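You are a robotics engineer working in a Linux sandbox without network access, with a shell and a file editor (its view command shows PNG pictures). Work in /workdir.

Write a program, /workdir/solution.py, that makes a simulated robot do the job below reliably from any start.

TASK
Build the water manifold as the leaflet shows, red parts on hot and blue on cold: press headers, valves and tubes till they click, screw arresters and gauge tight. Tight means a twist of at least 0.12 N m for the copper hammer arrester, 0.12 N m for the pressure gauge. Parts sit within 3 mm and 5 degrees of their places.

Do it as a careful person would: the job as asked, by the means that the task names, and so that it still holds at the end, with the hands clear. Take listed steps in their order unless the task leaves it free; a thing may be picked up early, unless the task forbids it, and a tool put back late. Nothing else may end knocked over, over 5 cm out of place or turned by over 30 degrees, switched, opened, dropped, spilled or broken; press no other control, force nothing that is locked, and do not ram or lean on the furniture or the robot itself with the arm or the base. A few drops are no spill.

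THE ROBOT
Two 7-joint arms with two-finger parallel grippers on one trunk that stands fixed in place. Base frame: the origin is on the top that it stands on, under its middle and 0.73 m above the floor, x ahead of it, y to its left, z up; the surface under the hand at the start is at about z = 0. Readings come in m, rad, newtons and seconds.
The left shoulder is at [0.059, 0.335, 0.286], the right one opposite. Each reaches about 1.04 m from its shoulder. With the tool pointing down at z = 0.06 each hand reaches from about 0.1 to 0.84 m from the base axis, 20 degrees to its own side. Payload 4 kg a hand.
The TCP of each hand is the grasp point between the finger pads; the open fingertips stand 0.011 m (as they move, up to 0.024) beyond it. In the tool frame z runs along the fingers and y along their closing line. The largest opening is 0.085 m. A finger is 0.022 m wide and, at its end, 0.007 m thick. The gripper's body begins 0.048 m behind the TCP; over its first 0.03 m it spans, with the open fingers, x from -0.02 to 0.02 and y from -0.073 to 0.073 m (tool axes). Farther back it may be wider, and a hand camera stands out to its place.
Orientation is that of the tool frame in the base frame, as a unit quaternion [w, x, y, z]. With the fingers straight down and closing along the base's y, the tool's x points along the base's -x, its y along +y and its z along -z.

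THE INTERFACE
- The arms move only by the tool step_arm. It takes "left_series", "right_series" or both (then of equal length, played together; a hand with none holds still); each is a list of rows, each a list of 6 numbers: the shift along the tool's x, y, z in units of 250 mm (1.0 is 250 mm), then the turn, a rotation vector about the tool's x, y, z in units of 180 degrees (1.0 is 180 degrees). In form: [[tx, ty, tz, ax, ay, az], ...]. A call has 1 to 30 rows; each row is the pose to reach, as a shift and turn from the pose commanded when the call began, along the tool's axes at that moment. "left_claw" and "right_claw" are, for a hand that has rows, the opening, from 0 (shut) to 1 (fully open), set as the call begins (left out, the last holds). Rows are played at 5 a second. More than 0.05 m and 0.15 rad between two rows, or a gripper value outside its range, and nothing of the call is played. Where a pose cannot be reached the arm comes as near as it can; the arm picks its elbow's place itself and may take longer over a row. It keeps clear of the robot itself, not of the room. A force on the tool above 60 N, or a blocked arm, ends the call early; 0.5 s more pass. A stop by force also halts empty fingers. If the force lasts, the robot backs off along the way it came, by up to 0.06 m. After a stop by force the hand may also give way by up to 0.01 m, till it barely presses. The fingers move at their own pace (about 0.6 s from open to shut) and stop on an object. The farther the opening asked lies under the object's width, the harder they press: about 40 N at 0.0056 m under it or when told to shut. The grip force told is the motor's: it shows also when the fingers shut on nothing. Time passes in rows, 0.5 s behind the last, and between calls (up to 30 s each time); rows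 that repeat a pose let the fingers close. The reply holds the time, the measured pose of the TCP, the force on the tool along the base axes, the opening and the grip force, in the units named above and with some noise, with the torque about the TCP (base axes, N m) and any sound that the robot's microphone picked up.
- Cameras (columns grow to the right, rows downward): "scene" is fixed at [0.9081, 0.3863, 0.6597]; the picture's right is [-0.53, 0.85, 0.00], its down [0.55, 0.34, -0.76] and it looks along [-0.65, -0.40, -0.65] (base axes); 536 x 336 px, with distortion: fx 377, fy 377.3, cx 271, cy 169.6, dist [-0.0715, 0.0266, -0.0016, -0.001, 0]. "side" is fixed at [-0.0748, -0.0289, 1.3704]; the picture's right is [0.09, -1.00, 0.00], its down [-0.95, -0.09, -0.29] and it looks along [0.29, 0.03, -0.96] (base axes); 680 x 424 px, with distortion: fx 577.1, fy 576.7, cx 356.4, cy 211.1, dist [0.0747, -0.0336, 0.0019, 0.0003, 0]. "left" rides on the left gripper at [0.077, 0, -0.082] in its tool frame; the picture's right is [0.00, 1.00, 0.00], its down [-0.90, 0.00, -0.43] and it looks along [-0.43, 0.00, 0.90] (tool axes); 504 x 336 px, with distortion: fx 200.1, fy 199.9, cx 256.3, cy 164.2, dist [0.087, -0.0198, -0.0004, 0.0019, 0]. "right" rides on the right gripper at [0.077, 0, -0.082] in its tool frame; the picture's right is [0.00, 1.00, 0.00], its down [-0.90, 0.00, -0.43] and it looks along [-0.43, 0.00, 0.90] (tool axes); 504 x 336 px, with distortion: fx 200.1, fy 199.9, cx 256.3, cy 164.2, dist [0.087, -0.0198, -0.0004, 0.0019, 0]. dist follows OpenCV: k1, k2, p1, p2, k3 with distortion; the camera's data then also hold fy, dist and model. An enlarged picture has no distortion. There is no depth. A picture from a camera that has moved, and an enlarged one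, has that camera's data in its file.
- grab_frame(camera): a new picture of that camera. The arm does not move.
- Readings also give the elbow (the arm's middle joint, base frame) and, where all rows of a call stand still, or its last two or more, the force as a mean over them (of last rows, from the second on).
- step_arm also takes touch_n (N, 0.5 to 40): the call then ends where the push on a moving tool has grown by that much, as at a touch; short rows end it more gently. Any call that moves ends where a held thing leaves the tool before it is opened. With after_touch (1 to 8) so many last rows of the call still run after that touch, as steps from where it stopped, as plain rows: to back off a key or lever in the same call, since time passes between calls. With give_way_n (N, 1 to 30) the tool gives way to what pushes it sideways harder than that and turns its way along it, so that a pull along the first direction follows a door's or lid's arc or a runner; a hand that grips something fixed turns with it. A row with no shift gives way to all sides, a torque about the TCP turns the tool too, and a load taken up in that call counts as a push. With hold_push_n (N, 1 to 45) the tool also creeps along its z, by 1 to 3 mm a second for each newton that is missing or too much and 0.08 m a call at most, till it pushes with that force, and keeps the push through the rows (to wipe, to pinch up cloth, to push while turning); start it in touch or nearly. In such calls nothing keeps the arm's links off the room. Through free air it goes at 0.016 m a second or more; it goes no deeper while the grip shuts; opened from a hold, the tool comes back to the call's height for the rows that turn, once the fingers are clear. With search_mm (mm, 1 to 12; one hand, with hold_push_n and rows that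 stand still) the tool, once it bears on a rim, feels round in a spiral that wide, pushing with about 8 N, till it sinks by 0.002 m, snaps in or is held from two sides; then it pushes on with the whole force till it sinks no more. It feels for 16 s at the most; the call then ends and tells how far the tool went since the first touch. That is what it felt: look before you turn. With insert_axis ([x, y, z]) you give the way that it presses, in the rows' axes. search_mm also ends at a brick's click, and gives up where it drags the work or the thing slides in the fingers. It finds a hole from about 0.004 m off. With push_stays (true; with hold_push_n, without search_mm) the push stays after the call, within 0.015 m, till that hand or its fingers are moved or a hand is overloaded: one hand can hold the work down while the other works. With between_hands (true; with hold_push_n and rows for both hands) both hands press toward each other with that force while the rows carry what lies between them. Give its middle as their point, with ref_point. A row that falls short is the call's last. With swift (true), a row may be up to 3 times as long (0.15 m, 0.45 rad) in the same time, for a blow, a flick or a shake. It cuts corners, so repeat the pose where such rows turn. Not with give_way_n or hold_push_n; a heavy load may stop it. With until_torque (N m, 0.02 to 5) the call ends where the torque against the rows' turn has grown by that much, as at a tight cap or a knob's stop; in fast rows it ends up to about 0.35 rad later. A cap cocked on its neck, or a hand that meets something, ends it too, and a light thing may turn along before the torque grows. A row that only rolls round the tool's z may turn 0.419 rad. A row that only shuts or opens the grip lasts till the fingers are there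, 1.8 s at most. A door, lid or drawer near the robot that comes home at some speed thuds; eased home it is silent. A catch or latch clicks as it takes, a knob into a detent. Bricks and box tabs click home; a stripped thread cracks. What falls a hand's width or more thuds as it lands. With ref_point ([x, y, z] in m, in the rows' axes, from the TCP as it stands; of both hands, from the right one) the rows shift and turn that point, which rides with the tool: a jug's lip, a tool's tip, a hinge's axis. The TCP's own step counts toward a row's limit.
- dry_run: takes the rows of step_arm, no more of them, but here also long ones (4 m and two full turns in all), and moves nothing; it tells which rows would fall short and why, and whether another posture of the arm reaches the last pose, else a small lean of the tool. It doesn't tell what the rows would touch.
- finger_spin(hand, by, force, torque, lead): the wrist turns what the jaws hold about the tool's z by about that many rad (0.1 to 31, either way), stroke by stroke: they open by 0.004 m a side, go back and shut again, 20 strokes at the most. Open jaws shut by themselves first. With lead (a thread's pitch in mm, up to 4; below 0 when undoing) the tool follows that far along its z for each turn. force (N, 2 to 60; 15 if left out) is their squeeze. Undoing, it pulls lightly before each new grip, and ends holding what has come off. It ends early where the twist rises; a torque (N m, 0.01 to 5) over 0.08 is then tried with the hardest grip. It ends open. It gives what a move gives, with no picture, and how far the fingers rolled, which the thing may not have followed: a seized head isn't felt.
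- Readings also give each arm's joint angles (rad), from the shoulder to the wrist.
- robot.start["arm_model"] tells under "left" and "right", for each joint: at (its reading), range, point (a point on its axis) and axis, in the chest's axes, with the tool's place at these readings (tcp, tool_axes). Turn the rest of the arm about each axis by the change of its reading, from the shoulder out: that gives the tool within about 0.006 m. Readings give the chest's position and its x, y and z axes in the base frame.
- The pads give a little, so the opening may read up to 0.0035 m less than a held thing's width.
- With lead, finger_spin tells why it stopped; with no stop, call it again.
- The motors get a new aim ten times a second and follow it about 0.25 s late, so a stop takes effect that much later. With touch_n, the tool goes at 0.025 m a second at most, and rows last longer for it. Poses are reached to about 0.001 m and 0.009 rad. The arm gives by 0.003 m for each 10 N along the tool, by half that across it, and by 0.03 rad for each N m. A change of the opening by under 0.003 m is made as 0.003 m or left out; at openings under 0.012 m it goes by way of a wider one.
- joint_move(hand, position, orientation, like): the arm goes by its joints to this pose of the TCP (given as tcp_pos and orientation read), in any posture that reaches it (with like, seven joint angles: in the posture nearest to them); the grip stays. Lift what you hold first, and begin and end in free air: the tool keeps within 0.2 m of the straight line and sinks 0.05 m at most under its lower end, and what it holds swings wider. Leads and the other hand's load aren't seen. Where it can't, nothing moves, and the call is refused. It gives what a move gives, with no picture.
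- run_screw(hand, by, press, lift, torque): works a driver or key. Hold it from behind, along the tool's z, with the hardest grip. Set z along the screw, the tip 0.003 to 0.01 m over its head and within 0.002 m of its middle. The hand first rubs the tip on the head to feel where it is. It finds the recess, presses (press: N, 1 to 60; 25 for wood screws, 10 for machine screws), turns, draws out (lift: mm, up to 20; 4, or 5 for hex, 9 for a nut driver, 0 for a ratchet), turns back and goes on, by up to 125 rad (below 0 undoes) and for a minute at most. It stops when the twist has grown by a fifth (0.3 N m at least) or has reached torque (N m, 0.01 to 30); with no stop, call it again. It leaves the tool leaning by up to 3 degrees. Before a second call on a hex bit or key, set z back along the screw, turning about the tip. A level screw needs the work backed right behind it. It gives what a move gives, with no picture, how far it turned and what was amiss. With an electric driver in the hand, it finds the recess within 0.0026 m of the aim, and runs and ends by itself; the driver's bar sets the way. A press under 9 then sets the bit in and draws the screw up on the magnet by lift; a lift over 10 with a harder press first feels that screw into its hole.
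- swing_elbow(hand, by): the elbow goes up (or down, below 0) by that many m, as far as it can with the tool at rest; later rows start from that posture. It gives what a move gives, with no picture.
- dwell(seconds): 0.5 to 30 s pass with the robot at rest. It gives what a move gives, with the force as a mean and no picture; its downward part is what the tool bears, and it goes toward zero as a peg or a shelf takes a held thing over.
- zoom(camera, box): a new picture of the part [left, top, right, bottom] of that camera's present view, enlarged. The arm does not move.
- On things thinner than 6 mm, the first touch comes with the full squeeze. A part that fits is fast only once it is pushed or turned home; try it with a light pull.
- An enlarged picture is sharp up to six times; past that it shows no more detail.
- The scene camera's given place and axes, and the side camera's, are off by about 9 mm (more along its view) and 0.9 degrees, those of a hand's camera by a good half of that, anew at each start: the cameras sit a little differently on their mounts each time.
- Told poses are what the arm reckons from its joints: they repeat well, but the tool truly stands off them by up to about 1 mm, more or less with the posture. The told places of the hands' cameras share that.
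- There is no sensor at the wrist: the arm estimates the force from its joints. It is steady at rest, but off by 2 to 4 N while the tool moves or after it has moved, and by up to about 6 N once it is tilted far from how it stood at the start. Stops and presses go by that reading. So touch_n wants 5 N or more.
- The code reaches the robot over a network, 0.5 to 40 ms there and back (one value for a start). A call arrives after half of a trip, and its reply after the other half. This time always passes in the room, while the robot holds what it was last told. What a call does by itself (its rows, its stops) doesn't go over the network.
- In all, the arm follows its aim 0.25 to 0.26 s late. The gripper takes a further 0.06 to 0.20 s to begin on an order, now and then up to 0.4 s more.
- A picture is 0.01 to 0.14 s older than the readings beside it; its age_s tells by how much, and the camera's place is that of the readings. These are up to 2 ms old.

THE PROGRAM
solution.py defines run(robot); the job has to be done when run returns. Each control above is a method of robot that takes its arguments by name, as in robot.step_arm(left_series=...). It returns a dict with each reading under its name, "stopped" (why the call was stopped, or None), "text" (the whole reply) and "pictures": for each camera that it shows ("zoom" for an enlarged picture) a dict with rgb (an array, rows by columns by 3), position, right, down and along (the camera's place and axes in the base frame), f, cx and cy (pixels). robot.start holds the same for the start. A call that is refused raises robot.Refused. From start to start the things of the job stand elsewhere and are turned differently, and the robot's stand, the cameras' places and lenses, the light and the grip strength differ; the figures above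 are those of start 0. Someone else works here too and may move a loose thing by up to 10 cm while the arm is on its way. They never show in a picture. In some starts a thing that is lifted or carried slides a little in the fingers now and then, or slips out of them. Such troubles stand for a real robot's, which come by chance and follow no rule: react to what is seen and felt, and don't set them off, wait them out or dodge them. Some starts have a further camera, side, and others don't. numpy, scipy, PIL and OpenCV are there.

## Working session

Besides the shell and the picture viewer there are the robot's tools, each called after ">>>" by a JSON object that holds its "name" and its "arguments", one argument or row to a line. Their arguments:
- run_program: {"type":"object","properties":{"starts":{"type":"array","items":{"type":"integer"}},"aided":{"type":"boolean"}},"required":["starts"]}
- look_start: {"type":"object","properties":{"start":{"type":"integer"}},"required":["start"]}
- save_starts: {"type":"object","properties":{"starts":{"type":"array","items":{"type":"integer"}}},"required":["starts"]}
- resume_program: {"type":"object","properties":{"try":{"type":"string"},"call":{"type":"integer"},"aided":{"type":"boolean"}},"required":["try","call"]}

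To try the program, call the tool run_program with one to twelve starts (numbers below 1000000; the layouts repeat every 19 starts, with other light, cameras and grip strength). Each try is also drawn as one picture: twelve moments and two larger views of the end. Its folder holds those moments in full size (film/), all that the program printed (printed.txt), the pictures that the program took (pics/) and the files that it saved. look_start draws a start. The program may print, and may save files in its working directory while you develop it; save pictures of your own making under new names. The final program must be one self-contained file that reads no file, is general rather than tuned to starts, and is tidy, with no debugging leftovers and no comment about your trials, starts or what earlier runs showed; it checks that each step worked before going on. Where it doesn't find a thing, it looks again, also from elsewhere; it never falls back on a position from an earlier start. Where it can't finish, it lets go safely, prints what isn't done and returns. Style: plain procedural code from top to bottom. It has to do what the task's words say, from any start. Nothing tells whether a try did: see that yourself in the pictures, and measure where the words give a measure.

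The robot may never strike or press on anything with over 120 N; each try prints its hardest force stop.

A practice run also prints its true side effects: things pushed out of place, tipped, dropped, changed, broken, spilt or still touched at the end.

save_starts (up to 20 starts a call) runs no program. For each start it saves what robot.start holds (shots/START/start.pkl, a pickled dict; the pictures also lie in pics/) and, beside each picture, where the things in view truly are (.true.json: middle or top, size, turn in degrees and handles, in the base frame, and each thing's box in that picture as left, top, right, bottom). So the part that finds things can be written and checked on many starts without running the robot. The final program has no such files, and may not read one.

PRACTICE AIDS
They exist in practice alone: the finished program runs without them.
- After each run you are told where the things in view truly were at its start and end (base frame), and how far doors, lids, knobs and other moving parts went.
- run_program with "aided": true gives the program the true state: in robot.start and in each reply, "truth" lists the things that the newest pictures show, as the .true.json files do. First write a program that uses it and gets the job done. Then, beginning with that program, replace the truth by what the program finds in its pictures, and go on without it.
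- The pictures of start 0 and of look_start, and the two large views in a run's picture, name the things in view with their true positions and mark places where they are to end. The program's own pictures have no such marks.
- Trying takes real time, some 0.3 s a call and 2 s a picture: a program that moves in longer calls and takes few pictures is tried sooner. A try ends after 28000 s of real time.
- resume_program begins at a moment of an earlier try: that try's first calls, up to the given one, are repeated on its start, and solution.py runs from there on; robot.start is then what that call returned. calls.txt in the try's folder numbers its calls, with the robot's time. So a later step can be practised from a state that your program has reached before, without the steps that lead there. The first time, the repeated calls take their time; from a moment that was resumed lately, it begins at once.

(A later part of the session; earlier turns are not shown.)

```bash
cd /workdir && cat src/a_base.py src/b_shapes.py src/c_kin.py
```

```text
import itertools

import cv2
import numpy as np
from scipy.spatial import ConvexHull
from scipy.spatial.transform import Rotation

MM = 0.001
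DEG = np.pi / 180
X, Y, Z = np.eye(3)
HANDS = ("left", "right")
inv = np.linalg.inv
norm = np.linalg.norm
state = {}


class Trouble(Exception):
    """A step did not work out."""


def shift(x=0.0, y=0.0, z=0.0):
    pose = np.eye(4)
    pose[:3, 3] = x, y, z
    return pose


def turn(vector):
    pose = np.eye(4)
    pose[:3, :3] = cv2.Rodrigues(np.asarray(vector, float))[0]
    return pose


def apply(pose, points):
    return points @ np.swapaxes(pose[..., :3, :3], -1, -2) + pose[..., None, :3, 3]


def rotvec(pose):
    return Rotation.from_matrix(pose[:3, :3]).as_rotvec()


def spins(axis, angles):
    """Rotation matrices about one coordinate axis (0, 1 or 2) for an array of angles."""
    i, j = (axis + 1) % 3, (axis + 2) % 3
    result = np.zeros(np.shape(angles) + (3, 3))
    result[..., axis, axis] = 1
    result[..., i, i] = result[..., j, j] = np.cos(angles)
    result[..., j, i] = np.sin(angles)
    result[..., i, j] = -np.sin(angles)
    return result


def yaws(count):
    return np.array([turn(Z * 2 * np.pi * k / count) for k in range(count)])


DOWN = turn(Y * np.pi)


# ---------------------------------------------------------------- what things look like (mm)

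def solid(points, colour, round_=False, sharp=True):
    """A convex piece of a thing. Only sharp pieces are used for measuring outlines."""
    hull = ConvexHull(np.asarray(points, float) * MM)
    return dict(points=hull.points[hull.vertices], faces=hull.points[hull.simplices], normals=hull.equations[:, :3],
                planes=np.unique(hull.equations.round(6), axis=0), centre=(hull.max_bound + hull.min_bound) / 2,
                half=(hull.max_bound - hull.min_bound) / 2, colour=colour, round=round_, sharp=sharp)


def block(xs, ys, zs, colour=None, radius=0.0, sharp=True):
    inner = np.array(list(itertools.product(*[(min(a) + radius, max(a) - radius) for a in (xs, ys, zs)])))
    ball = np.array([d / norm(d) for d in np.array(list(itertools.product((-1.0, 0, 1), repeat=3))) if d.any()])
    return solid((inner[:, None] + radius * ball).reshape(-1, 3), colour, sharp=sharp)


def lathe(profile, colour=None, x=0.0, y=0.0, sides=32, sharp=True):
    angles = np.arange(sides) * 2 * np.pi / sides
    return solid([(x + r * np.cos(a), y + r * np.sin(a), z) for z, r in profile for a in angles], colour, True, sharp)


def shape(*solids):
    """Solids with points spread over their outer surface, about equally many for each colour."""
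    random = np.random.default_rng(0)
    points, normals, colours = [], [], []
    for colour in sorted({s["colour"] for s in solids if s["colour"]}):
        faces = np.concatenate([s["faces"] for s in solids if s["colour"] == colour])
        area = norm(np.cross(faces[:, 1] - faces[:, 0], faces[:, 2] - faces[:, 0]), axis=1)
        chosen = random.choice(len(faces), 400, p=area / area.sum())
        p = (faces[chosen] * random.dirichlet([1, 1, 1], 400)[..., None]).sum(1)
        n = np.concatenate([s["normals"] for s in solids if s["colour"] == colour])[chosen]
        outer = np.all([((p + MM * n) @ s["planes"][:, :3].T + s["planes"][:, 3]).max(1) > 0 for s in solids], axis=0)
        keep = np.flatnonzero(outer)[:90]
        points.append(p[keep])
        normals.append(n[keep])
        colours += [colour] * len(keep)
    hull = np.concatenate([s["points"] for s in solids])
    centre = (hull.max(0) + hull.min(0)) / 2
    return dict(solids=solids, corners=hull, centre=centre, radius=norm(hull - centre, axis=1).max(),
                points=np.reshape(np.concatenate(points or [[]]), (-1, 3)),
                normals=np.reshape(np.concatenate(normals or [[]]), (-1, 3)), colours=np.array(colours))


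PORTS = {"red": (-82.5, -27.5, 27.5, 82.5), "blue": (-110, -55, 0, 55, 110)}
HEADER_END = {"red": 116, "blue": 143.5}
ROW_X = {"red": -43, "blue": 43}
RACK_SLOTS = (-60, 0, 60)


def header_shape(colour):
    """Origin under the middle, the three copper stubs toward +y, the brass studs toward -y."""
    ports, end = PORTS[colour], HEADER_END[colour]
    return shape(block((-15, 15), (-end, end), (0, 30), "dark", 3),
                 *[block((-15.3, 15.3), (y + 26, y + 29), (0, 30.3), colour, 1.4, sharp=False) for y in ports[:-1]],
                 *[lathe([(30, 12.2), (34, 12.2)], "brass", y=y, sides=6) for y in ports],
                 *[lathe([(34, 5.8), (44, 5.8)], "brass", y=y) for y in ports[:-3]],
                 *[lathe([(34, 7.9), (49.5, 7.9), (51, 6.4)], "copper", y=y) for y in ports[-3:]])


def valve_shape(colour):
    """The handle points along +x."""
    return shape(lathe([(0, 12.45), (3, 12.45)], "dark"), lathe([(57, 12.45), (60, 12.45)], "dark"),
                 lathe([(3, 12.7), (19, 12.7), (24, 9.3)], "brass"), lathe([(36, 9.3), (41, 12.7), (57, 12.7)], "brass"),
                 block((-10.5, 10.5), (-10.5, 10.5), (22.5, 37.5), "brass", 2.5),
                 block((10, 18), (-4.8, 4.8), (25.2, 34.8), "brass", 2, sharp=False),
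                 block((17.8, 25.2), (-5.9, 5.9), (12, 48), colour, 3))


def clip_solids(colour, end):
    x, y = ROW_X[colour], end * HEADER_END[colour]
    return [block((x - 19.9, x - 15.5), (y - end * 21.7, y), (15.5, 34.3), colour, sharp=False),
            block((x + 15.5, x + 19.9), (y - end * 21.7, y), (15.5, 34.3), colour, sharp=False),
            block((x - 19.9, x + 19.9), (y + end * 0.5, y + end * 4.4), (15.5, 34.3), colour, sharp=False),
            block((x - 19.9, x + 19.9), (y - end * 21.7, y + end * 4.4), (15.5, 18), colour, sharp=False)]


SHAPES = {
    "board": shape(block((-80, 80), (-165, 165), (0, 15.5), "wood"),
                   *[s for colour in ROW_X for end in (-1, 1) for s in clip_solids(colour, end)]),
    "rack": shape(block((-90, 90), (-20, 20), (0, 26), "wood")),
    "gauge": shape(lathe([(0, 12), (13, 12)], sharp=False), lathe([(13, 8), (27, 8)], sharp=False),
                   lathe([(27, 24), (46, 24), (47.7, 22.3)], sharp=False), lathe([(47.7, 22), (48, 22)], "white")),
    "arrester": shape(lathe([(0, 12), (13, 12)], "brass", sharp=False), lathe([(13, 6.5), (17, 6.5)], "brass"),
                      lathe([(17, 8), (22, 13.45), (92.3, 13.45), (99.5, 8.9)], "copper")),
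}
# The gauge's dial is told from other bright patches by the dimmer ring round it.
for key, ring in (("points", yaws(40)[:, :3, :3] @ [0.03, 0, 0.048]), ("normals", np.tile(Z, (40, 1))), ("colours", ["dim"] * 40)):
    SHAPES["gauge"][key] = np.concatenate([SHAPES["gauge"][key], ring])
for tint in PORTS:
    SHAPES[tint + " header"] = header_shape(tint)
    SHAPES[tint + " valve"] = valve_shape(tint)
    SHAPES[tint + " tube"] = shape(lathe([(0, 8), (90, 8)], tint))
    SHAPES[tint + " rack"] = shape(*SHAPES["rack"]["solids"], *[lathe([(26, 8), (96, 8)], tint, x=x) for x in RACK_SLOTS])

# The robot's own mast and arm bases in the base frame; round the board, the leaflet and the neighbouring work.
SHAPES["stand"] = shape(lathe([(0, 52), (60, 52)]), block((-90, 85), (-32, 32), (35, 100)), block((-300, 30), (-30, 30), (100, 900)),
                        *[lathe([(z0, r), (z1, r)], x=60, y=y) for y in (-330, 330) for z0, z1, r in ((0, 170, 49), (170, 370, 62))])
SHAPES["leaflet"] = shape(block((0, 60), (-213, 213), (0, 308)))
SHAPES["neighbours"] = shape(block((171, 248), (-1000, -393), (0, 14)), block((171, 248), (-1000, -410), (0, 47)),
                             block((255, 440), (-1000, -530), (0, 270)), block((-30, 130), (-1000, -435), (0, 10)))
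SHAPES["unknown"] = shape(lathe([(0, 30), (30, 30)]))
LEAFLET_PLACE = shift(0.236) @ turn(Y * 30 * DEG)
TABLE = np.array([[-0.36, -0.56], [0.435, 0.368]])


def thing(name, pose):
    return dict(name=name, kind=name.split()[-1], shape=SHAPES[name], pose=pose)


def middle(item):
    return apply(item["pose"], item["shape"]["centre"][None])[0]


def corners(item):
    return apply(item["pose"], item["shape"]["corners"])


def fingertip(width):
    """How far the fingertips stand beyond the TCP at this opening."""
    return np.sqrt(0.05715 ** 2 - (width / 2 - 0.0047) ** 2) - 0.0324


FINGER_POINTS = 48


def gripper_balls(width):
    """Balls (x, y, z, radius in the tool frame) that stand for the hand, with more margin away from the fingers."""
    y, z = width / 2 / MM, fingertip(width) / MM
    finger = [(x, y + out, z - back, 0) for x in (-11, -4, 4, 11)
              for out, back in ((0, 0), (7, 0), (13, 6), (13, 18), (13, 30), (0, 18))]
    links = [(x, *ball) for x in (-9, 9) for ball in ((y + 11, z - 38, 10), (y + 23, z - 48, 11), (y / 2 + 40, -55, 13), (59, -76, 14))]
    links += [(0, 23, -69, 22), (0, 23, -88, 24), (-38, 12, -103, 24), (55, 25, -155, 28)]
    body = [(0, 0, -69, 22), (0, 0, -115, 43), (0, 0, -148, 44), (55, 0, -115, 18), (81.5, 0, -100, 26)]
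    body += [(0, 0, -back, 56) for back in (190, 230, 270, 310)]
    return np.concatenate([np.multiply(half, [1, side, 1, 1]) for half in (finger, links) for side in (1, -1)] + [body]) * MM


def gripper_thing(pose, width):
    """The fingers as a hand camera sees them."""
    y, z = width / 2 / MM, fingertip(width) / MM
    pad = list(itertools.product((-11, 11), (y, y + 7), (z - 37.5, z - 0.7)))
    back = [(x, *p) for x in (-7.5, 7.5) for p in ((y + 1, z - 1), (y + 7, z - 1), (y + 13.5, z - 7), (y + 13.5, z - 38), (y + 1, z - 38))]
    link = [(x, *p) for x in (-20, 20) for p in ((y, z - 42), (y + 16, z - 33), (y + 34, z - 45), (72, -80), (0, -50))]
    return dict(pose=pose, shape=dict(solids=[solid(np.multiply(p, [1, side, 1]), "pad" if p is pad else None, sharp=p is pad)
                                              for p in (pad, back, link) for side in (-1, 1)]))


def clearance(balls, things):
    """Least gap between each set of balls (..., n, 4) and the things or the table top."""
    points, radii = balls[..., :3].reshape(-1, 3), balls[..., 3].ravel()
    gap = np.minimum(points[:, 2] + 0.004 - radii, 0.05)
    for item in things:
        near = np.flatnonzero(norm(points - middle(item), axis=1) < item["shape"]["radius"] + radii + 0.04)
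        local = apply(inv(item["pose"]), points[near])
        for piece in item["shape"]["solids"] if len(near) else ():
            out = np.abs(local - piece["centre"])
            if piece["round"]:
                out = np.c_[norm(out[:, :2], axis=1), np.full(len(out), -1.0), out[:, 2]]
            out = out - piece["half"]
            gap[near] = np.minimum(gap[near], norm(np.maximum(out, 0), axis=1) + np.minimum(out.max(1), 0) - radii[near])
    return gap.reshape(balls.shape[:-1]).min(-1)


def place_balls(poses, balls):
    centres = apply(poses, balls[:, :3])
    return np.concatenate([centres, np.broadcast_to(balls[:, 3:], centres.shape[:-1] + (1,))], -1)


# ---------------------------------------------------------------- the arms

UPPER_ARM, FOREARM, HAND = 0.4208, 0.3143, 0.3095
SIDE = {"left": 1, "right": -1}
SHOULDER = {hand: np.array([0.06, 0.33 * side, 0.286]) for hand, side in SIDE.items()}
JOINT_SIGNS = {"left": np.array([-1, 1, 1, 1, 1, 1, 1]), "right": np.array([1, 1, -1, 1, -1, 1, -1])}
JOINT_LOW = np.array([-3.054, -2.199, -3.054, 0.035, -3.054, -2.042, -3.054])
JOINT_HIGH = np.array([3.054, 2.199, 3.054, 2.531, 3.054, 2.042, 3.054])
FLANGE = np.diag([-1.0, -1.0, 1.0])


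def link_offset(hand, shoulder_axes, elbow_axes):
    """The links of an arm stand a little to the side of each other."""
    return SIDE[hand] * (0.0117 * shoulder_axes[..., 1] - 0.0131 * elbow_axes[..., 1])


def forward(hand, joints):
    """Tool poses for an array of joint angles, and balls that stand for the upper arm and forearm."""
    a = np.moveaxis(joints * JOINT_SIGNS[hand], -1, 0)
    upper = spins(2, a[0]) @ spins(1, a[1])
    fore = upper @ spins(2, a[2]) @ spins(1, a[3])
    axes = fore @ spins(2, a[4]) @ spins(1, a[5]) @ spins(2, a[6]) @ FLANGE
    elbow = SHOULDER[hand] + UPPER_ARM * upper[..., 2]
    wrist = elbow + FOREARM * fore[..., 2] + link_offset(hand, upper, fore)
    pose = np.zeros(axes.shape[:-2] + (4, 4))
    pose[..., :3, :3], pose[..., :3, 3], pose[..., 3, 3] = axes, wrist + HAND * axes[..., 2], 1
    links = [elbow + k * (SHOULDER[hand] - elbow) for k in (0, 0.2, 0.4, 0.6)] + [elbow + k * (wrist - elbow) for k in (0.25, 0.5, 0.75)]
    links = np.stack(links, -2)
    return pose, np.concatenate([links, np.full(links.shape[:-1] + (1,), 0.07)], -1)


def postures(hand, poses):
    """Joint angles for each tool pose, over elbow places and both wrist bends, and how awkward each is."""
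    poses = poses.reshape(-1, 1, 4, 4)
    swivel, offset = np.linspace(-1.5, 1.5, 13)[:, None], 0
    for _ in range(2):
        line = poses[..., :3, 3] - HAND * poses[..., :3, 2] - SHOULDER[hand] - offset
        span = norm(line, axis=-1, keepdims=True)
        line = line / span
        up = Z - 0.2 * X - line * (line @ (Z - 0.2 * X))[..., None]
        up /= norm(up, axis=-1, keepdims=True)
        along = np.clip((UPPER_ARM ** 2 - FOREARM ** 2 + span ** 2) / (2 * span), -UPPER_ARM, UPPER_ARM)
        elbow = along * line + np.sqrt(UPPER_ARM ** 2 - along ** 2) * (np.cos(swivel) * up + np.sin(swivel) * np.cross(line, up))
        ahead = np.where((elbow * line)[..., :2].sum(-1) > 0, 1, -1)
        a1 = np.arctan2(ahead * elbow[..., 1], ahead * elbow[..., 0])
        a2 = ahead * np.arccos(np.clip(elbow[..., 2] / UPPER_ARM, -1, 1))
        upper = spins(2, a1) @ spins(1, a2)
        forearm = np.einsum("...ji,...j->...i", upper, span * line - elbow)
        a3 = np.arctan2(forearm[..., 1], forearm[..., 0])
        a4 = np.arctan2(norm(forearm[..., :2], axis=-1), forearm[..., 2])
        fore = upper @ spins(2, a3) @ spins(1, a4)
        offset = link_offset(hand, upper, fore)
    rest = np.swapaxes(fore, -1, -2) @ poses[..., :3, :3] @ FLANGE
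    joints, costs = [], []
    for bend in (1, -1):
        a5 = np.arctan2(bend * rest[..., 1, 2], bend * rest[..., 0, 2])
        a6 = bend * np.arccos(np.clip(rest[..., 2, 2], -1, 1))
        a7 = np.arctan2(bend * rest[..., 2, 1], -bend * rest[..., 2, 0])
        joints.append(np.stack([a1, a2, a3, a4, a5, a6, a7], -1) * JOINT_SIGNS[hand])
        room = np.minimum(joints[-1] - JOINT_LOW, JOINT_HIGH - joints[-1]) / [0.3, 0.2, 0.3, 0.12, 0.3, 0.2, 0.25]
        cost = 0.4 * swivel[:, 0] ** 2 + 0.15 * (a3 ** 2 + a5 ** 2) + 0.05 * a1 ** 2 + 0.4 * (bend < 0)
        cost = cost + 4 * (np.maximum(1 - room, 0) ** 2).sum(-1) + 30 * np.maximum(span[..., 0] - 0.69, 0)
        cost = cost + 10 * np.maximum(-0.15 - elbow[..., 0], 0) + 10 * np.maximum(0.1 - elbow[..., 2], 0)
        costs.append(np.where((room.min(-1) > 0.15) & (span[..., 0] < 0.727), cost, np.inf))
    return np.concatenate(joints, 1), np.concatenate(costs, 1)
```

```bash
cd /workdir && cat src/d_motion.py src/e_vision.py
```

```text
# ---------------------------------------------------------------- moving

def call(control, **arguments):
    """Use a control of the robot and keep its readings."""
    reply = getattr(state["robot"], control)(**arguments)
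    state["readings"].update(reply)
    state["clicks"] += "snap" in str(reply.get("heard")) or "click" in str(reply.get("heard"))
    trace(control, arguments, reply)  #dev
    return reply


def reading(hand, name):
    return np.array(state["readings"][f"{hand}_{name}"], float)


def tool(hand):
    pose = shift(*reading(hand, "tcp_pos"))
    pose[:3, :3] = Rotation.from_quat(np.roll(reading(hand, "orientation"), -1)).as_matrix()
    return pose


def aim(hand):
    """The commanded pose; after a stop or a push it is not known, and the measured one stands in."""
    return state["aim"].get(hand, tool(hand))


def step(hand, change, stride=0.03, rests=0, **options):
    """Move the tool straight by a change of pose given in its own axes."""
    offset, rotation = change[:3, 3], rotvec(change)
    count = int(np.clip(np.ceil(max(norm(offset) / stride, norm(rotation) / 0.12)), 1, 30 - rests))
    rows = [np.r_[offset / 0.25, rotation / np.pi] * min(k / count, 1) for k in range(1, count + rests + 1)]
    before = state["aim"].pop(hand, None)
    reply = call("step_arm", **{hand + "_series": np.array(rows).tolist()}, **options)
    if before is not None and not reply["stopped"] and "hold_push_n" not in options and "out of reach" not in reply["text"]:
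        state["aim"][hand] = before @ change
    return reply


def move(hand, pose, **options):
    return step(hand, inv(aim(hand)) @ pose, **options)


def rise(hand, height, **options):
    return move(hand, shift(z=height) @ aim(hand), **options)


def open_to(hand, width):
    """Set the fingers and return the opening that they came to."""
    step(hand, np.eye(4), **{hand + "_claw": float(np.clip(width / 0.085, 0, 1))})
    return float(reading(hand, "gripper_width"))


def others(part):
    return [item for item in state["things"] if item is not part and not item.get("lost")]


def other_hand(hand):
    return HANDS[hand == "left"]


def other_arm(hand):
    other = other_hand(hand)
    pose, links = forward(other, reading(other, "joint angles"))
    balls = np.r_[links, [[*(pose[:3, 3] - back * pose[:3, 2]), 0.08] for back in (0.03, 0.13, 0.22, 0.31)]]
    columns = [dict(centre=ball[:3], half=np.full(3, ball[3]), round=True) for ball in balls]
    return dict(pose=np.eye(4), shape=dict(solids=columns, centre=np.zeros(3), radius=2))


def path_is_clear(hand, path, balls, things):
    """Check straight stretches in joint space; near its ends the path may be as tight as the ends are."""
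    joints = np.concatenate([np.linspace(a, b, int(np.abs(b - a).max() / 0.05) + 3) for a, b in zip(path, path[1:])])
    poses, links = forward(hand, joints)
    gap = clearance(place_balls(poses, balls), things)
    needed = np.full(len(gap), 0.025)
    for end in (0, -1):
        needed = np.minimum(needed, min(gap[end], 0.02) - 0.002 + 0.1 * norm(poses[:, :3, 3] - poses[end, :3, 3], axis=1))
    return (gap > needed).all() and clearance(links[:, :3], things).min() > 0 and clearance(links[:, 4:], things).min() > 0


def exits(hand, joints, balls, things):
    """The posture itself and those that the tool gets to from it in a straight line, up or backward, with their costs."""
    pose = forward(hand, joints)[0]
    least = min(clearance(place_balls(pose[None], balls), things)[0] - 0.001, 0.003)
    ways = [(0.0, joints)]
    for way in (Z, -pose[:3, 2])[:1 + (pose[2, 2] > -0.98)]:
        line = np.array([shift(*way * 0.01 * k) @ pose for k in range(29)])
        clear = np.minimum.accumulate(clearance(place_balls(line, balls), things)) > least
        posture = joints
        for k in (3, 7, 12, 19, 28):
            options, cost = postures(hand, line[k])
            change = np.abs(options[0] - posture).max(1) + np.where(np.isfinite(cost[0]), 0, np.inf)
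            if not clear[k] or change.min() > 0.7:
                break
            posture = options[0, change.argmin()]
            ways.append((0.2 + 0.04 * k, posture))
    return ways


def find_way(hand, start, goal, balls, things):
    """Postures from start to goal: straight out, through the air in joint space, if need be by a detour, and straight in."""
    pairs = sorted(itertools.product(exits(hand, start, balls, things), exits(hand, goal, balls, things)), key=lambda w: w[0][0] + w[1][0])
    for (_, a), (_, b) in pairs:
        if path_is_clear(hand, [a, b], balls, things):
            return [a, b]
    random = np.random.default_rng(0)
    for attempt in range(60):
        (_, a), (_, b) = pairs[random.integers(len(pairs) // 2, len(pairs))]
        via = np.clip((a + b) / 2 + random.normal(0, 0.15 + attempt / 150, 7), JOINT_LOW + 0.1, JOINT_HIGH - 0.1)
        if path_is_clear(hand, [a, via, b], balls, things):
            return [a, via, b]
    return None


def go_to_posture(hand, start, joints, pose=None):
    """One straight stretch in joint space, halved where the tool would swing wide or dip."""
    line = forward(hand, np.linspace(start, joints, 11))[0][:, :3, 3]
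    if norm(line - np.linspace(line[0], line[-1], 11), axis=1).max() > 0.15 or line[:, 2].min() < line[[0, -1], 2].min() - 0.035:
        go_to_posture(hand, start, (start + joints) / 2)
        start = (start + joints) / 2
        return go_to_posture(hand, start, joints, pose)
    pose = forward(hand, joints)[0] if pose is None else pose
    quaternion = np.roll(Rotation.from_matrix(pose[:3, :3]).as_quat(), 1)
    reply = call("joint_move", hand=hand, position=pose[:3, 3].tolist(), orientation=quaternion.tolist(), like=joints.tolist())
    state["aim"][hand] = pose
    if reply["stopped"] or norm(tool(hand)[:3, 3] - pose[:3, 3]) > 0.01:
        del state["aim"][hand]
        raise Trouble(f"the {hand} arm was stopped on its way: {reply['stopped']}")


def glide(hand, pose, balls, things):
    """Go straight to a pose, feeling the way where it is narrow."""
    narrow = clearance(place_balls(np.linspace(aim(hand), pose, 12), balls), things).min() < 0.008
    if move(hand, pose, stride=0.02, **dict(touch_n=14) if narrow else {})["stopped"]:
        raise Trouble(f"the {hand} hand met something on its way")


def travel(hand, pose, load=None, then=None):
    """Go to a pose by a clear way. The load is a held part; then is a pose to be reached from there in a straight line."""
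    balls = gripper_balls(reading(hand, "gripper_width"))
    if load is not None:
        points = apply(inv(load["hold"]), load["shape"]["points"])
        balls = np.r_[balls, np.c_[points, np.full(len(points), 0.004)]]
    things = others(load) + [other_arm(hand)]
    options, cost = postures(hand, np.array([pose, pose if then is None else then]))
    cost = cost.sum(0) + 0.4 * np.abs(options[0] - reading(hand, "joint angles")).max(1)
    for choice in [k for k in np.argsort(cost)[:6] if np.isfinite(cost[k])]:
        start, goal = reading(hand, "joint angles"), options[0, choice]
        path = find_way(hand, start, goal, balls, things)
        if path is None:
            continue
        if path[0] is not start:
            glide(hand, forward(hand, path[0])[0] @ inv(forward(hand, start)[0]) @ aim(hand), balls, things)
        try:
            for here, there in zip(path, path[1:]):
                go_to_posture(hand, here, there, pose if np.array_equal(there, goal) else None)
        except state["robot"].Refused:
            log("refused", hand, here, there)  #dev
            continue
        if not np.array_equal(path[-1], goal):
            glide(hand, pose, balls, things)
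        return
    snap(dict(hand=hand, pose=pose, then=then, load=load and load["name"]))  #dev
    raise Trouble(f"no clear way for the {hand} arm")


def park(hand):
    """Fold an arm away to its own side."""
    joints = np.array([1.2 * SIDE[hand], 0.0, 0.0, 1.55, 0.0, 1.59, 0.0]) * JOINT_SIGNS[hand]
    pose = forward(hand, joints)[0]
    if norm(tool(hand)[:3, 3] - pose[:3, 3]) > 0.03:
        travel(hand, pose)


# ---------------------------------------------------------------- seeing

def ramp(value, low, high):
    return np.clip((value - low) / (high - low), 0, 1)


def colour_maps(rgb):
    """How well each pixel fits each material, after balancing the colours on the grey of the table."""
    pixels = rgb.reshape(-1, 3)[::7] + 1
    grey = np.ones(3)
    for tolerance in (0.3, 0.15):
        balanced = pixels / grey
        pale = (np.ptp(balanced, axis=1) < tolerance * balanced.max(1)) & (pixels.max(1) > 70)
        if pale.mean() > 0.03:
            grey = np.median(pixels[pale] / pixels[pale].mean(1, keepdims=True), axis=0)
    level = np.percentile(pixels[pale].mean(1), 60) if pale.mean() > 0.03 else 160
    hue, saturation, value = cv2.split(cv2.cvtColor((rgb / (grey * level)).astype(np.float32), cv2.COLOR_RGB2HSV))
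    hue = np.where(hue > 300, hue - 360, hue)
    lit = ramp(value, 0.08, 0.2)
    around = cv2.resize(cv2.medianBlur((value[::6, ::6] * 120).clip(0, 255).astype(np.uint8), 21), value.shape[::-1]) / 120
    white = ramp(value / np.maximum(around, 0.9), 1.03, 1.15) * ramp(saturation, 0.25, 0.12)
    return dict(red=ramp(hue, -30, -18) * ramp(hue, 15, 9) * ramp(saturation, 0.25, 0.45) * lit,
                copper=ramp(hue, 7, 13) * ramp(hue, 34, 28) * ramp(saturation, 0.3, 0.55) * lit,
                brass=ramp(hue, 24, 31) * ramp(hue, 68, 58) * ramp(saturation, 0.35, 0.65) * lit,
                wood=ramp(hue, 20, 28) * ramp(hue, 62, 52) * ramp(saturation, 0.12, 0.22) * ramp(saturation, 0.85, 0.65),
                blue=ramp(hue, 190, 205) * ramp(hue, 255, 240) * ramp(saturation, 0.2, 0.4) * lit,
                dark=ramp(value, 0.7, 0.45) * ramp(saturation * value, 0.2, 0.1),
                white=white, dim=1 - white)


def prepare(hand, tool_pose, width, shot):
    rgb = cv2.GaussianBlur(shot["rgb"].astype(np.float32), (0, 0), 0.8)
    picture = dict(hand=hand, tool=tool_pose, rgb=rgb, f=shot["f"], centre=np.array([shot["cx"], shot["cy"]]),
                   size=np.array(rgb.shape[1::-1]), colours=colour_maps(rgb), fingers=gripper_thing(tool_pose, width))
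    picture.update(raw=shot["rgb"], cx=shot["cx"], cy=shot["cy"], width=width)  #dev
    covered = np.zeros(rgb.shape[:2], np.uint8)
    for piece in picture["fingers"]["shape"]["solids"]:
        outline = cv2.convexHull(project(picture, apply(tool_pose, piece["points"])).astype(np.int32))
        cv2.fillConvexPoly(covered, outline, 1)
    picture["free"] = np.pad(covered[1:-1, 1:-1] == 0, 1)
    return picture


def take(hand, box):
    shot = call("zoom", camera=hand, box=[int(v) for v in box])["pictures"]["zoom"]
    keep(hand, shot)  #dev
    return prepare(hand, tool(hand), float(reading(hand, "gripper_width")), shot)


def take_of(hand, points):
    """An enlarged picture that holds the points."""
    lens = state["robot"].start["pictures"][hand]
    local = apply(inv(tool(hand) @ state["mount"][hand]), points)
    flat = np.clip(local[:, :2] / np.maximum(local[:, 2:], 0.02), -1.3, 1.3)
    square = (flat ** 2).sum(1, keepdims=True)
    pixels = flat * (1 + lens["dist"][0] * square + lens["dist"][1] * square ** 2) * lens["f"] + [lens["cx"], lens["cy"]]
    size = np.array(lens["rgb"].shape[1::-1])
    half = size / 2 * np.clip(((np.ptp(pixels, axis=0) + 30) / size).max(), 0.2, 1)
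    centre = np.clip((pixels.max(0) + pixels.min(0)) / 2, half, size - half)
    return take(hand, np.r_[centre - half, centre + half].round())


def camera(picture):
    return picture["tool"] @ state["mount"][picture["hand"]]


def project(picture, points):
    pose = camera(picture)
    local = (points - pose[:3, 3]) @ pose[:3, :3]
    return local[..., :2] / np.maximum(local[..., 2:], 0.005) * picture["f"] + picture["centre"]


def pixel_index(picture, points):
    pixels = np.clip(project(picture, points) + 0.5, 0, picture["size"] - 1).astype(int)
    return pixels[..., 1], pixels[..., 0]


def first_hit(origin, rays, things):
    """For each ray, in lengths of the ray, where it first meets one of the things, and the colour there."""
    depth, colour = np.full(len(rays), np.inf), np.full(len(rays), "", object)
    unit = rays / norm(rays, axis=1, keepdims=True)
    for item in things:
        start, local = apply(inv(item["pose"]), origin[None])[0], unit @ item["pose"][:3, :3]
        for piece in item["shape"]["solids"]:
            to_centre = piece["centre"] - start
            near = np.flatnonzero(to_centre @ to_centre - (local @ to_centre) ** 2 < piece["half"] @ piece["half"])
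            if len(near):
                slope = local[near] @ piece["planes"][:, :3].T + 1e-12
                reach = -(piece["planes"][:, :3] @ start + piece["planes"][:, 3]) / slope
                enter, leave = np.where(slope < 0, reach, 0).max(1), np.where(slope > 0, reach, np.inf).min(1)
                hit = (enter < leave) & (enter < depth[near]) & (enter > 0)
                depth[near[hit]], colour[near[hit]] = enter[hit], piece["colour"] or "other"
    return depth / norm(rays, axis=1), colour


def in_sight(picture, points, things):
    eye = camera(picture)[:3, 3]
    return picture["free"][pixel_index(picture, points)] & (first_hit(eye, points - eye, things)[0] > 0.98)


def likeness(name, poses, pictures, things=(), thin=1):
    """How well the colours in the pictures fit a thing at each of the poses, from 0 to 1."""
    model = SHAPES[name]
    points, normals, colours = model["points"][::thin], model["normals"][::thin], model["colours"][::thin]
    centres = apply(poses, model["centre"][None])[:, 0]
    groups = (colours[:, None] == np.unique(colours)).astype(np.float32)
    match, seen = np.zeros((2, len(poses), groups.shape[1]))
    for picture in pictures:
        pixels = project(picture, centres)
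        near = np.flatnonzero((np.abs(pixels - picture["size"] / 2) < picture["size"] / 2 + 3 * model["radius"] * picture["f"]).all(1))
        eye = camera(picture)[:3, 3]
        near = near[first_hit(eye, centres[near] - eye, things)[0] > 0.9]
        rows, columns = pixel_index(picture, apply(poses[near], points))
        towards = np.einsum("nji,nj->ni", poses[near, :3, :3], eye - centres[near])
        weight = np.maximum(towards @ normals.T, 0) / norm(towards, axis=1, keepdims=True) ** 3 * picture["free"][rows, columns]
        value = np.zeros(weight.shape)
        for colour in np.unique(colours):
            value[:, colours == colour] = picture["colours"][colour][rows[:, colours == colour], columns[:, colours == colour]]
        match[near] += (weight * value) @ groups
        seen[near] += weight @ groups
    doubt = 0.1 * seen.mean(1, keepdims=True) + 1
    return np.exp(np.log((match + 0.3 * doubt) / (seen + doubt) + 0.03).mean(1)) * (seen.sum(1) > 0)


def outline_edges(picture, item, neighbours, reach):
    """Find in the picture the edges along a thing's outline: its points, their outward normals and how far off each is."""
    pose = camera(picture)
    eye, points, normals = pose[:3, 3], [], []
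    for piece in item["shape"]["solids"]:
        if piece["sharp"]:
            rim = apply(item["pose"], piece["points"])
            rim = rim[cv2.convexHull(project(picture, rim).astype(np.float32), returnPoints=False)[:, 0]]
            sides = np.roll(rim, -1, 0) - rim
            marks = np.r_[0, np.cumsum(norm(sides, axis=1))]
            at = np.arange(0, marks[-1], 0.0015 + marks[-1] / 300)
            k = np.searchsorted(marks, at, "right") - 1
            points.append(rim[k] + sides[k] * ((at - marks[k]) / np.diff(marks)[k])[:, None])
            normal = np.cross(sides[k], points[-1] - eye)
            normals.append(normal / norm(normal, axis=1, keepdims=True) * np.sign((normal * (points[-1] - rim.mean(0))).sum(1))[:, None])
    points, normals = np.concatenate(points), np.concatenate(normals)
    keep = (np.abs(project(picture, points) - picture["size"] / 2) < picture["size"] / 2 - 5).all(1)
    points, normals = points[keep], normals[keep]
    if not len(points):
        return points, normals, np.zeros(0)
    scene = [item, picture["fingers"]] + neighbours
    inner_depth, inner = first_hit(eye, points - 0.0003 * normals - eye, scene)
    outer_depth, outer = first_hit(eye, points + 0.0012 * normals - eye, scene)
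    slack = 0.005 / norm(points - eye, axis=1)
    keep = (inner_depth > 1 - slack) & (outer_depth > 1 - slack / 2) & (inner != outer)
    points, normals, inner = points[keep], normals[keep], inner[keep]
    if not len(points):
        return points, normals, np.zeros(0)
    pixel = np.median(norm(points - eye, axis=1)) / picture["f"]
    offsets = np.arange(-int(2 * reach / pixel) - 5, int(2 * reach / pixel) + 6) * pixel / 2
    line = project(picture, points[:, None] + offsets[:, None] * normals[:, None]).astype(np.float32)
    values = cv2.remap(picture["rgb"], line[..., 0], line[..., 1], cv2.INTER_LINEAR)
    contrast = norm(values[:, 4:] - values[:, :-4], axis=2)
    for colour in set(inner) & set(picture["colours"]):
        mine = inner == colour
        fits = cv2.remap(picture["colours"][colour].astype(np.float32), line[mine, :, 0], line[mine, :, 1], cv2.INTER_LINEAR)
        contrast[mine] *= 0.5 + np.clip(cv2.blur(fits[:, :-4] - fits[:, 4:], (5, 1)), -0.2, 0.5)
    offsets = offsets[2:-2]
    best = (contrast * np.exp(-0.5 * (offsets / (reach + pixel)) ** 2))[:, 1:-1].argmax(1) + 1
    before, peak, after = (contrast[np.arange(len(best)), best + k] for k in (-1, 0, 1))
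    refined = offsets[best] + pixel / 2 * np.clip((after - before) / np.maximum(4 * peak - 2 * before - 2 * after, 1e-6), -1, 1)
    return points, normals, np.where(peak > 5, refined, np.nan)


def twist(frame, values):
    return frame @ shift(*values[:3]) @ turn(values[3:]) @ inv(frame)


ON_TABLE = np.array([5 * MM, 5 * MM, 0.02 * MM, 0.02 * DEG, 0.02 * DEG, 10 * DEG])
MOUNT_DOUBT = np.array([4 * MM] * 3 + [1 * DEG] * 3)


def fit(items, pictures, freedom=ON_TABLE, axes=np.eye(4), reaches=(4, 2.5, 1.5, 1, 1), calibrate=False):
    """Move things till their outlines lie on the edges in the pictures; with calibrate, the cameras on their mounts too.
    The freedom tells how far they may be off along and about the axes. Returns the share of each outline that was found."""
    frames = [shift(*middle(item) - axes[:3, 3]) @ axes for item in items]
    starts, mounts = [item["pose"] for item in items], dict(state["mount"])
    doubt = np.concatenate([freedom] * len(items) + [MOUNT_DOUBT * (1 if calibrate else 1e-4)] * 2)
    values = np.zeros(len(doubt))
    for reach in np.array(reaches) * MM:
        rows, errors, weights, found = [np.zeros((0, len(values)))], [[]], [[]], [[] for _ in items]
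        pairs = [(picture, k, item) for picture in pictures for k, item in enumerate(items)]
        for picture, k, item in pairs + [(picture, None, picture["fingers"]) for picture in pictures if calibrate]:
            near = [other for other in others(item) if k is not None and
                    norm(middle(other) - middle(item)) < other["shape"]["radius"] + item["shape"]["radius"] + 0.08]
            points, normals, offsets = outline_edges(picture, item, near, reach if k is not None else min(reach, 0.004))
            eye = camera(picture)
            pixel = norm(points - eye[:3, 3], axis=1) / picture["f"]
            row, m = np.zeros((len(points), len(values))), len(items) + HANDS.index(picture["hand"])
            moved = [(m, eye, -1)]
            if k is not None:
                moved.append((k, frames[k], 1))
                found[k] += list(np.abs(offsets) < 0.0005 + pixel)
            for column, frame, sign in moved:
                lever = np.cross(points - frame[:3, 3], normals)
                row[:, 6 * column:6 * column + 6] = sign * np.c_[normals @ frame[:3, :3], lever @ frame[:3, :3]]
            good = np.isfinite(offsets)
            rows.append(row[good])
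            errors.append(offsets[good])
            weights.append(min(1, 30 / max(len(points), 1)) / (0.0002 + 0.4 * pixel[good]) ** 2)
        rows, errors, weights = np.concatenate(rows), np.concatenate(errors), np.concatenate(weights)
        change = np.zeros(len(values))
        for scale in (1, 0.6, 0.4, 0.3):
            robust = weights / (1 + ((errors - rows @ change) / (scale * reach + 0.0001)) ** 2) ** 2
            change = np.linalg.solve(rows.T @ (rows * robust[:, None]) + np.diag(doubt ** -2), rows.T @ (robust * errors) - values / doubt ** 2)
        values += change
        for k, item in enumerate(items):
            item["pose"] = twist(frames[k], values[6 * k:6 * k + 6]) @ starts[k]
        for hand, correction in zip(HANDS, values[-12:].reshape(2, 6)):
            state["mount"][hand] = mounts[hand] @ twist(np.eye(4), correction) if calibrate else mounts[hand]
    return [np.sum(hits) / (len(hits) + 5) for hits in found]
```

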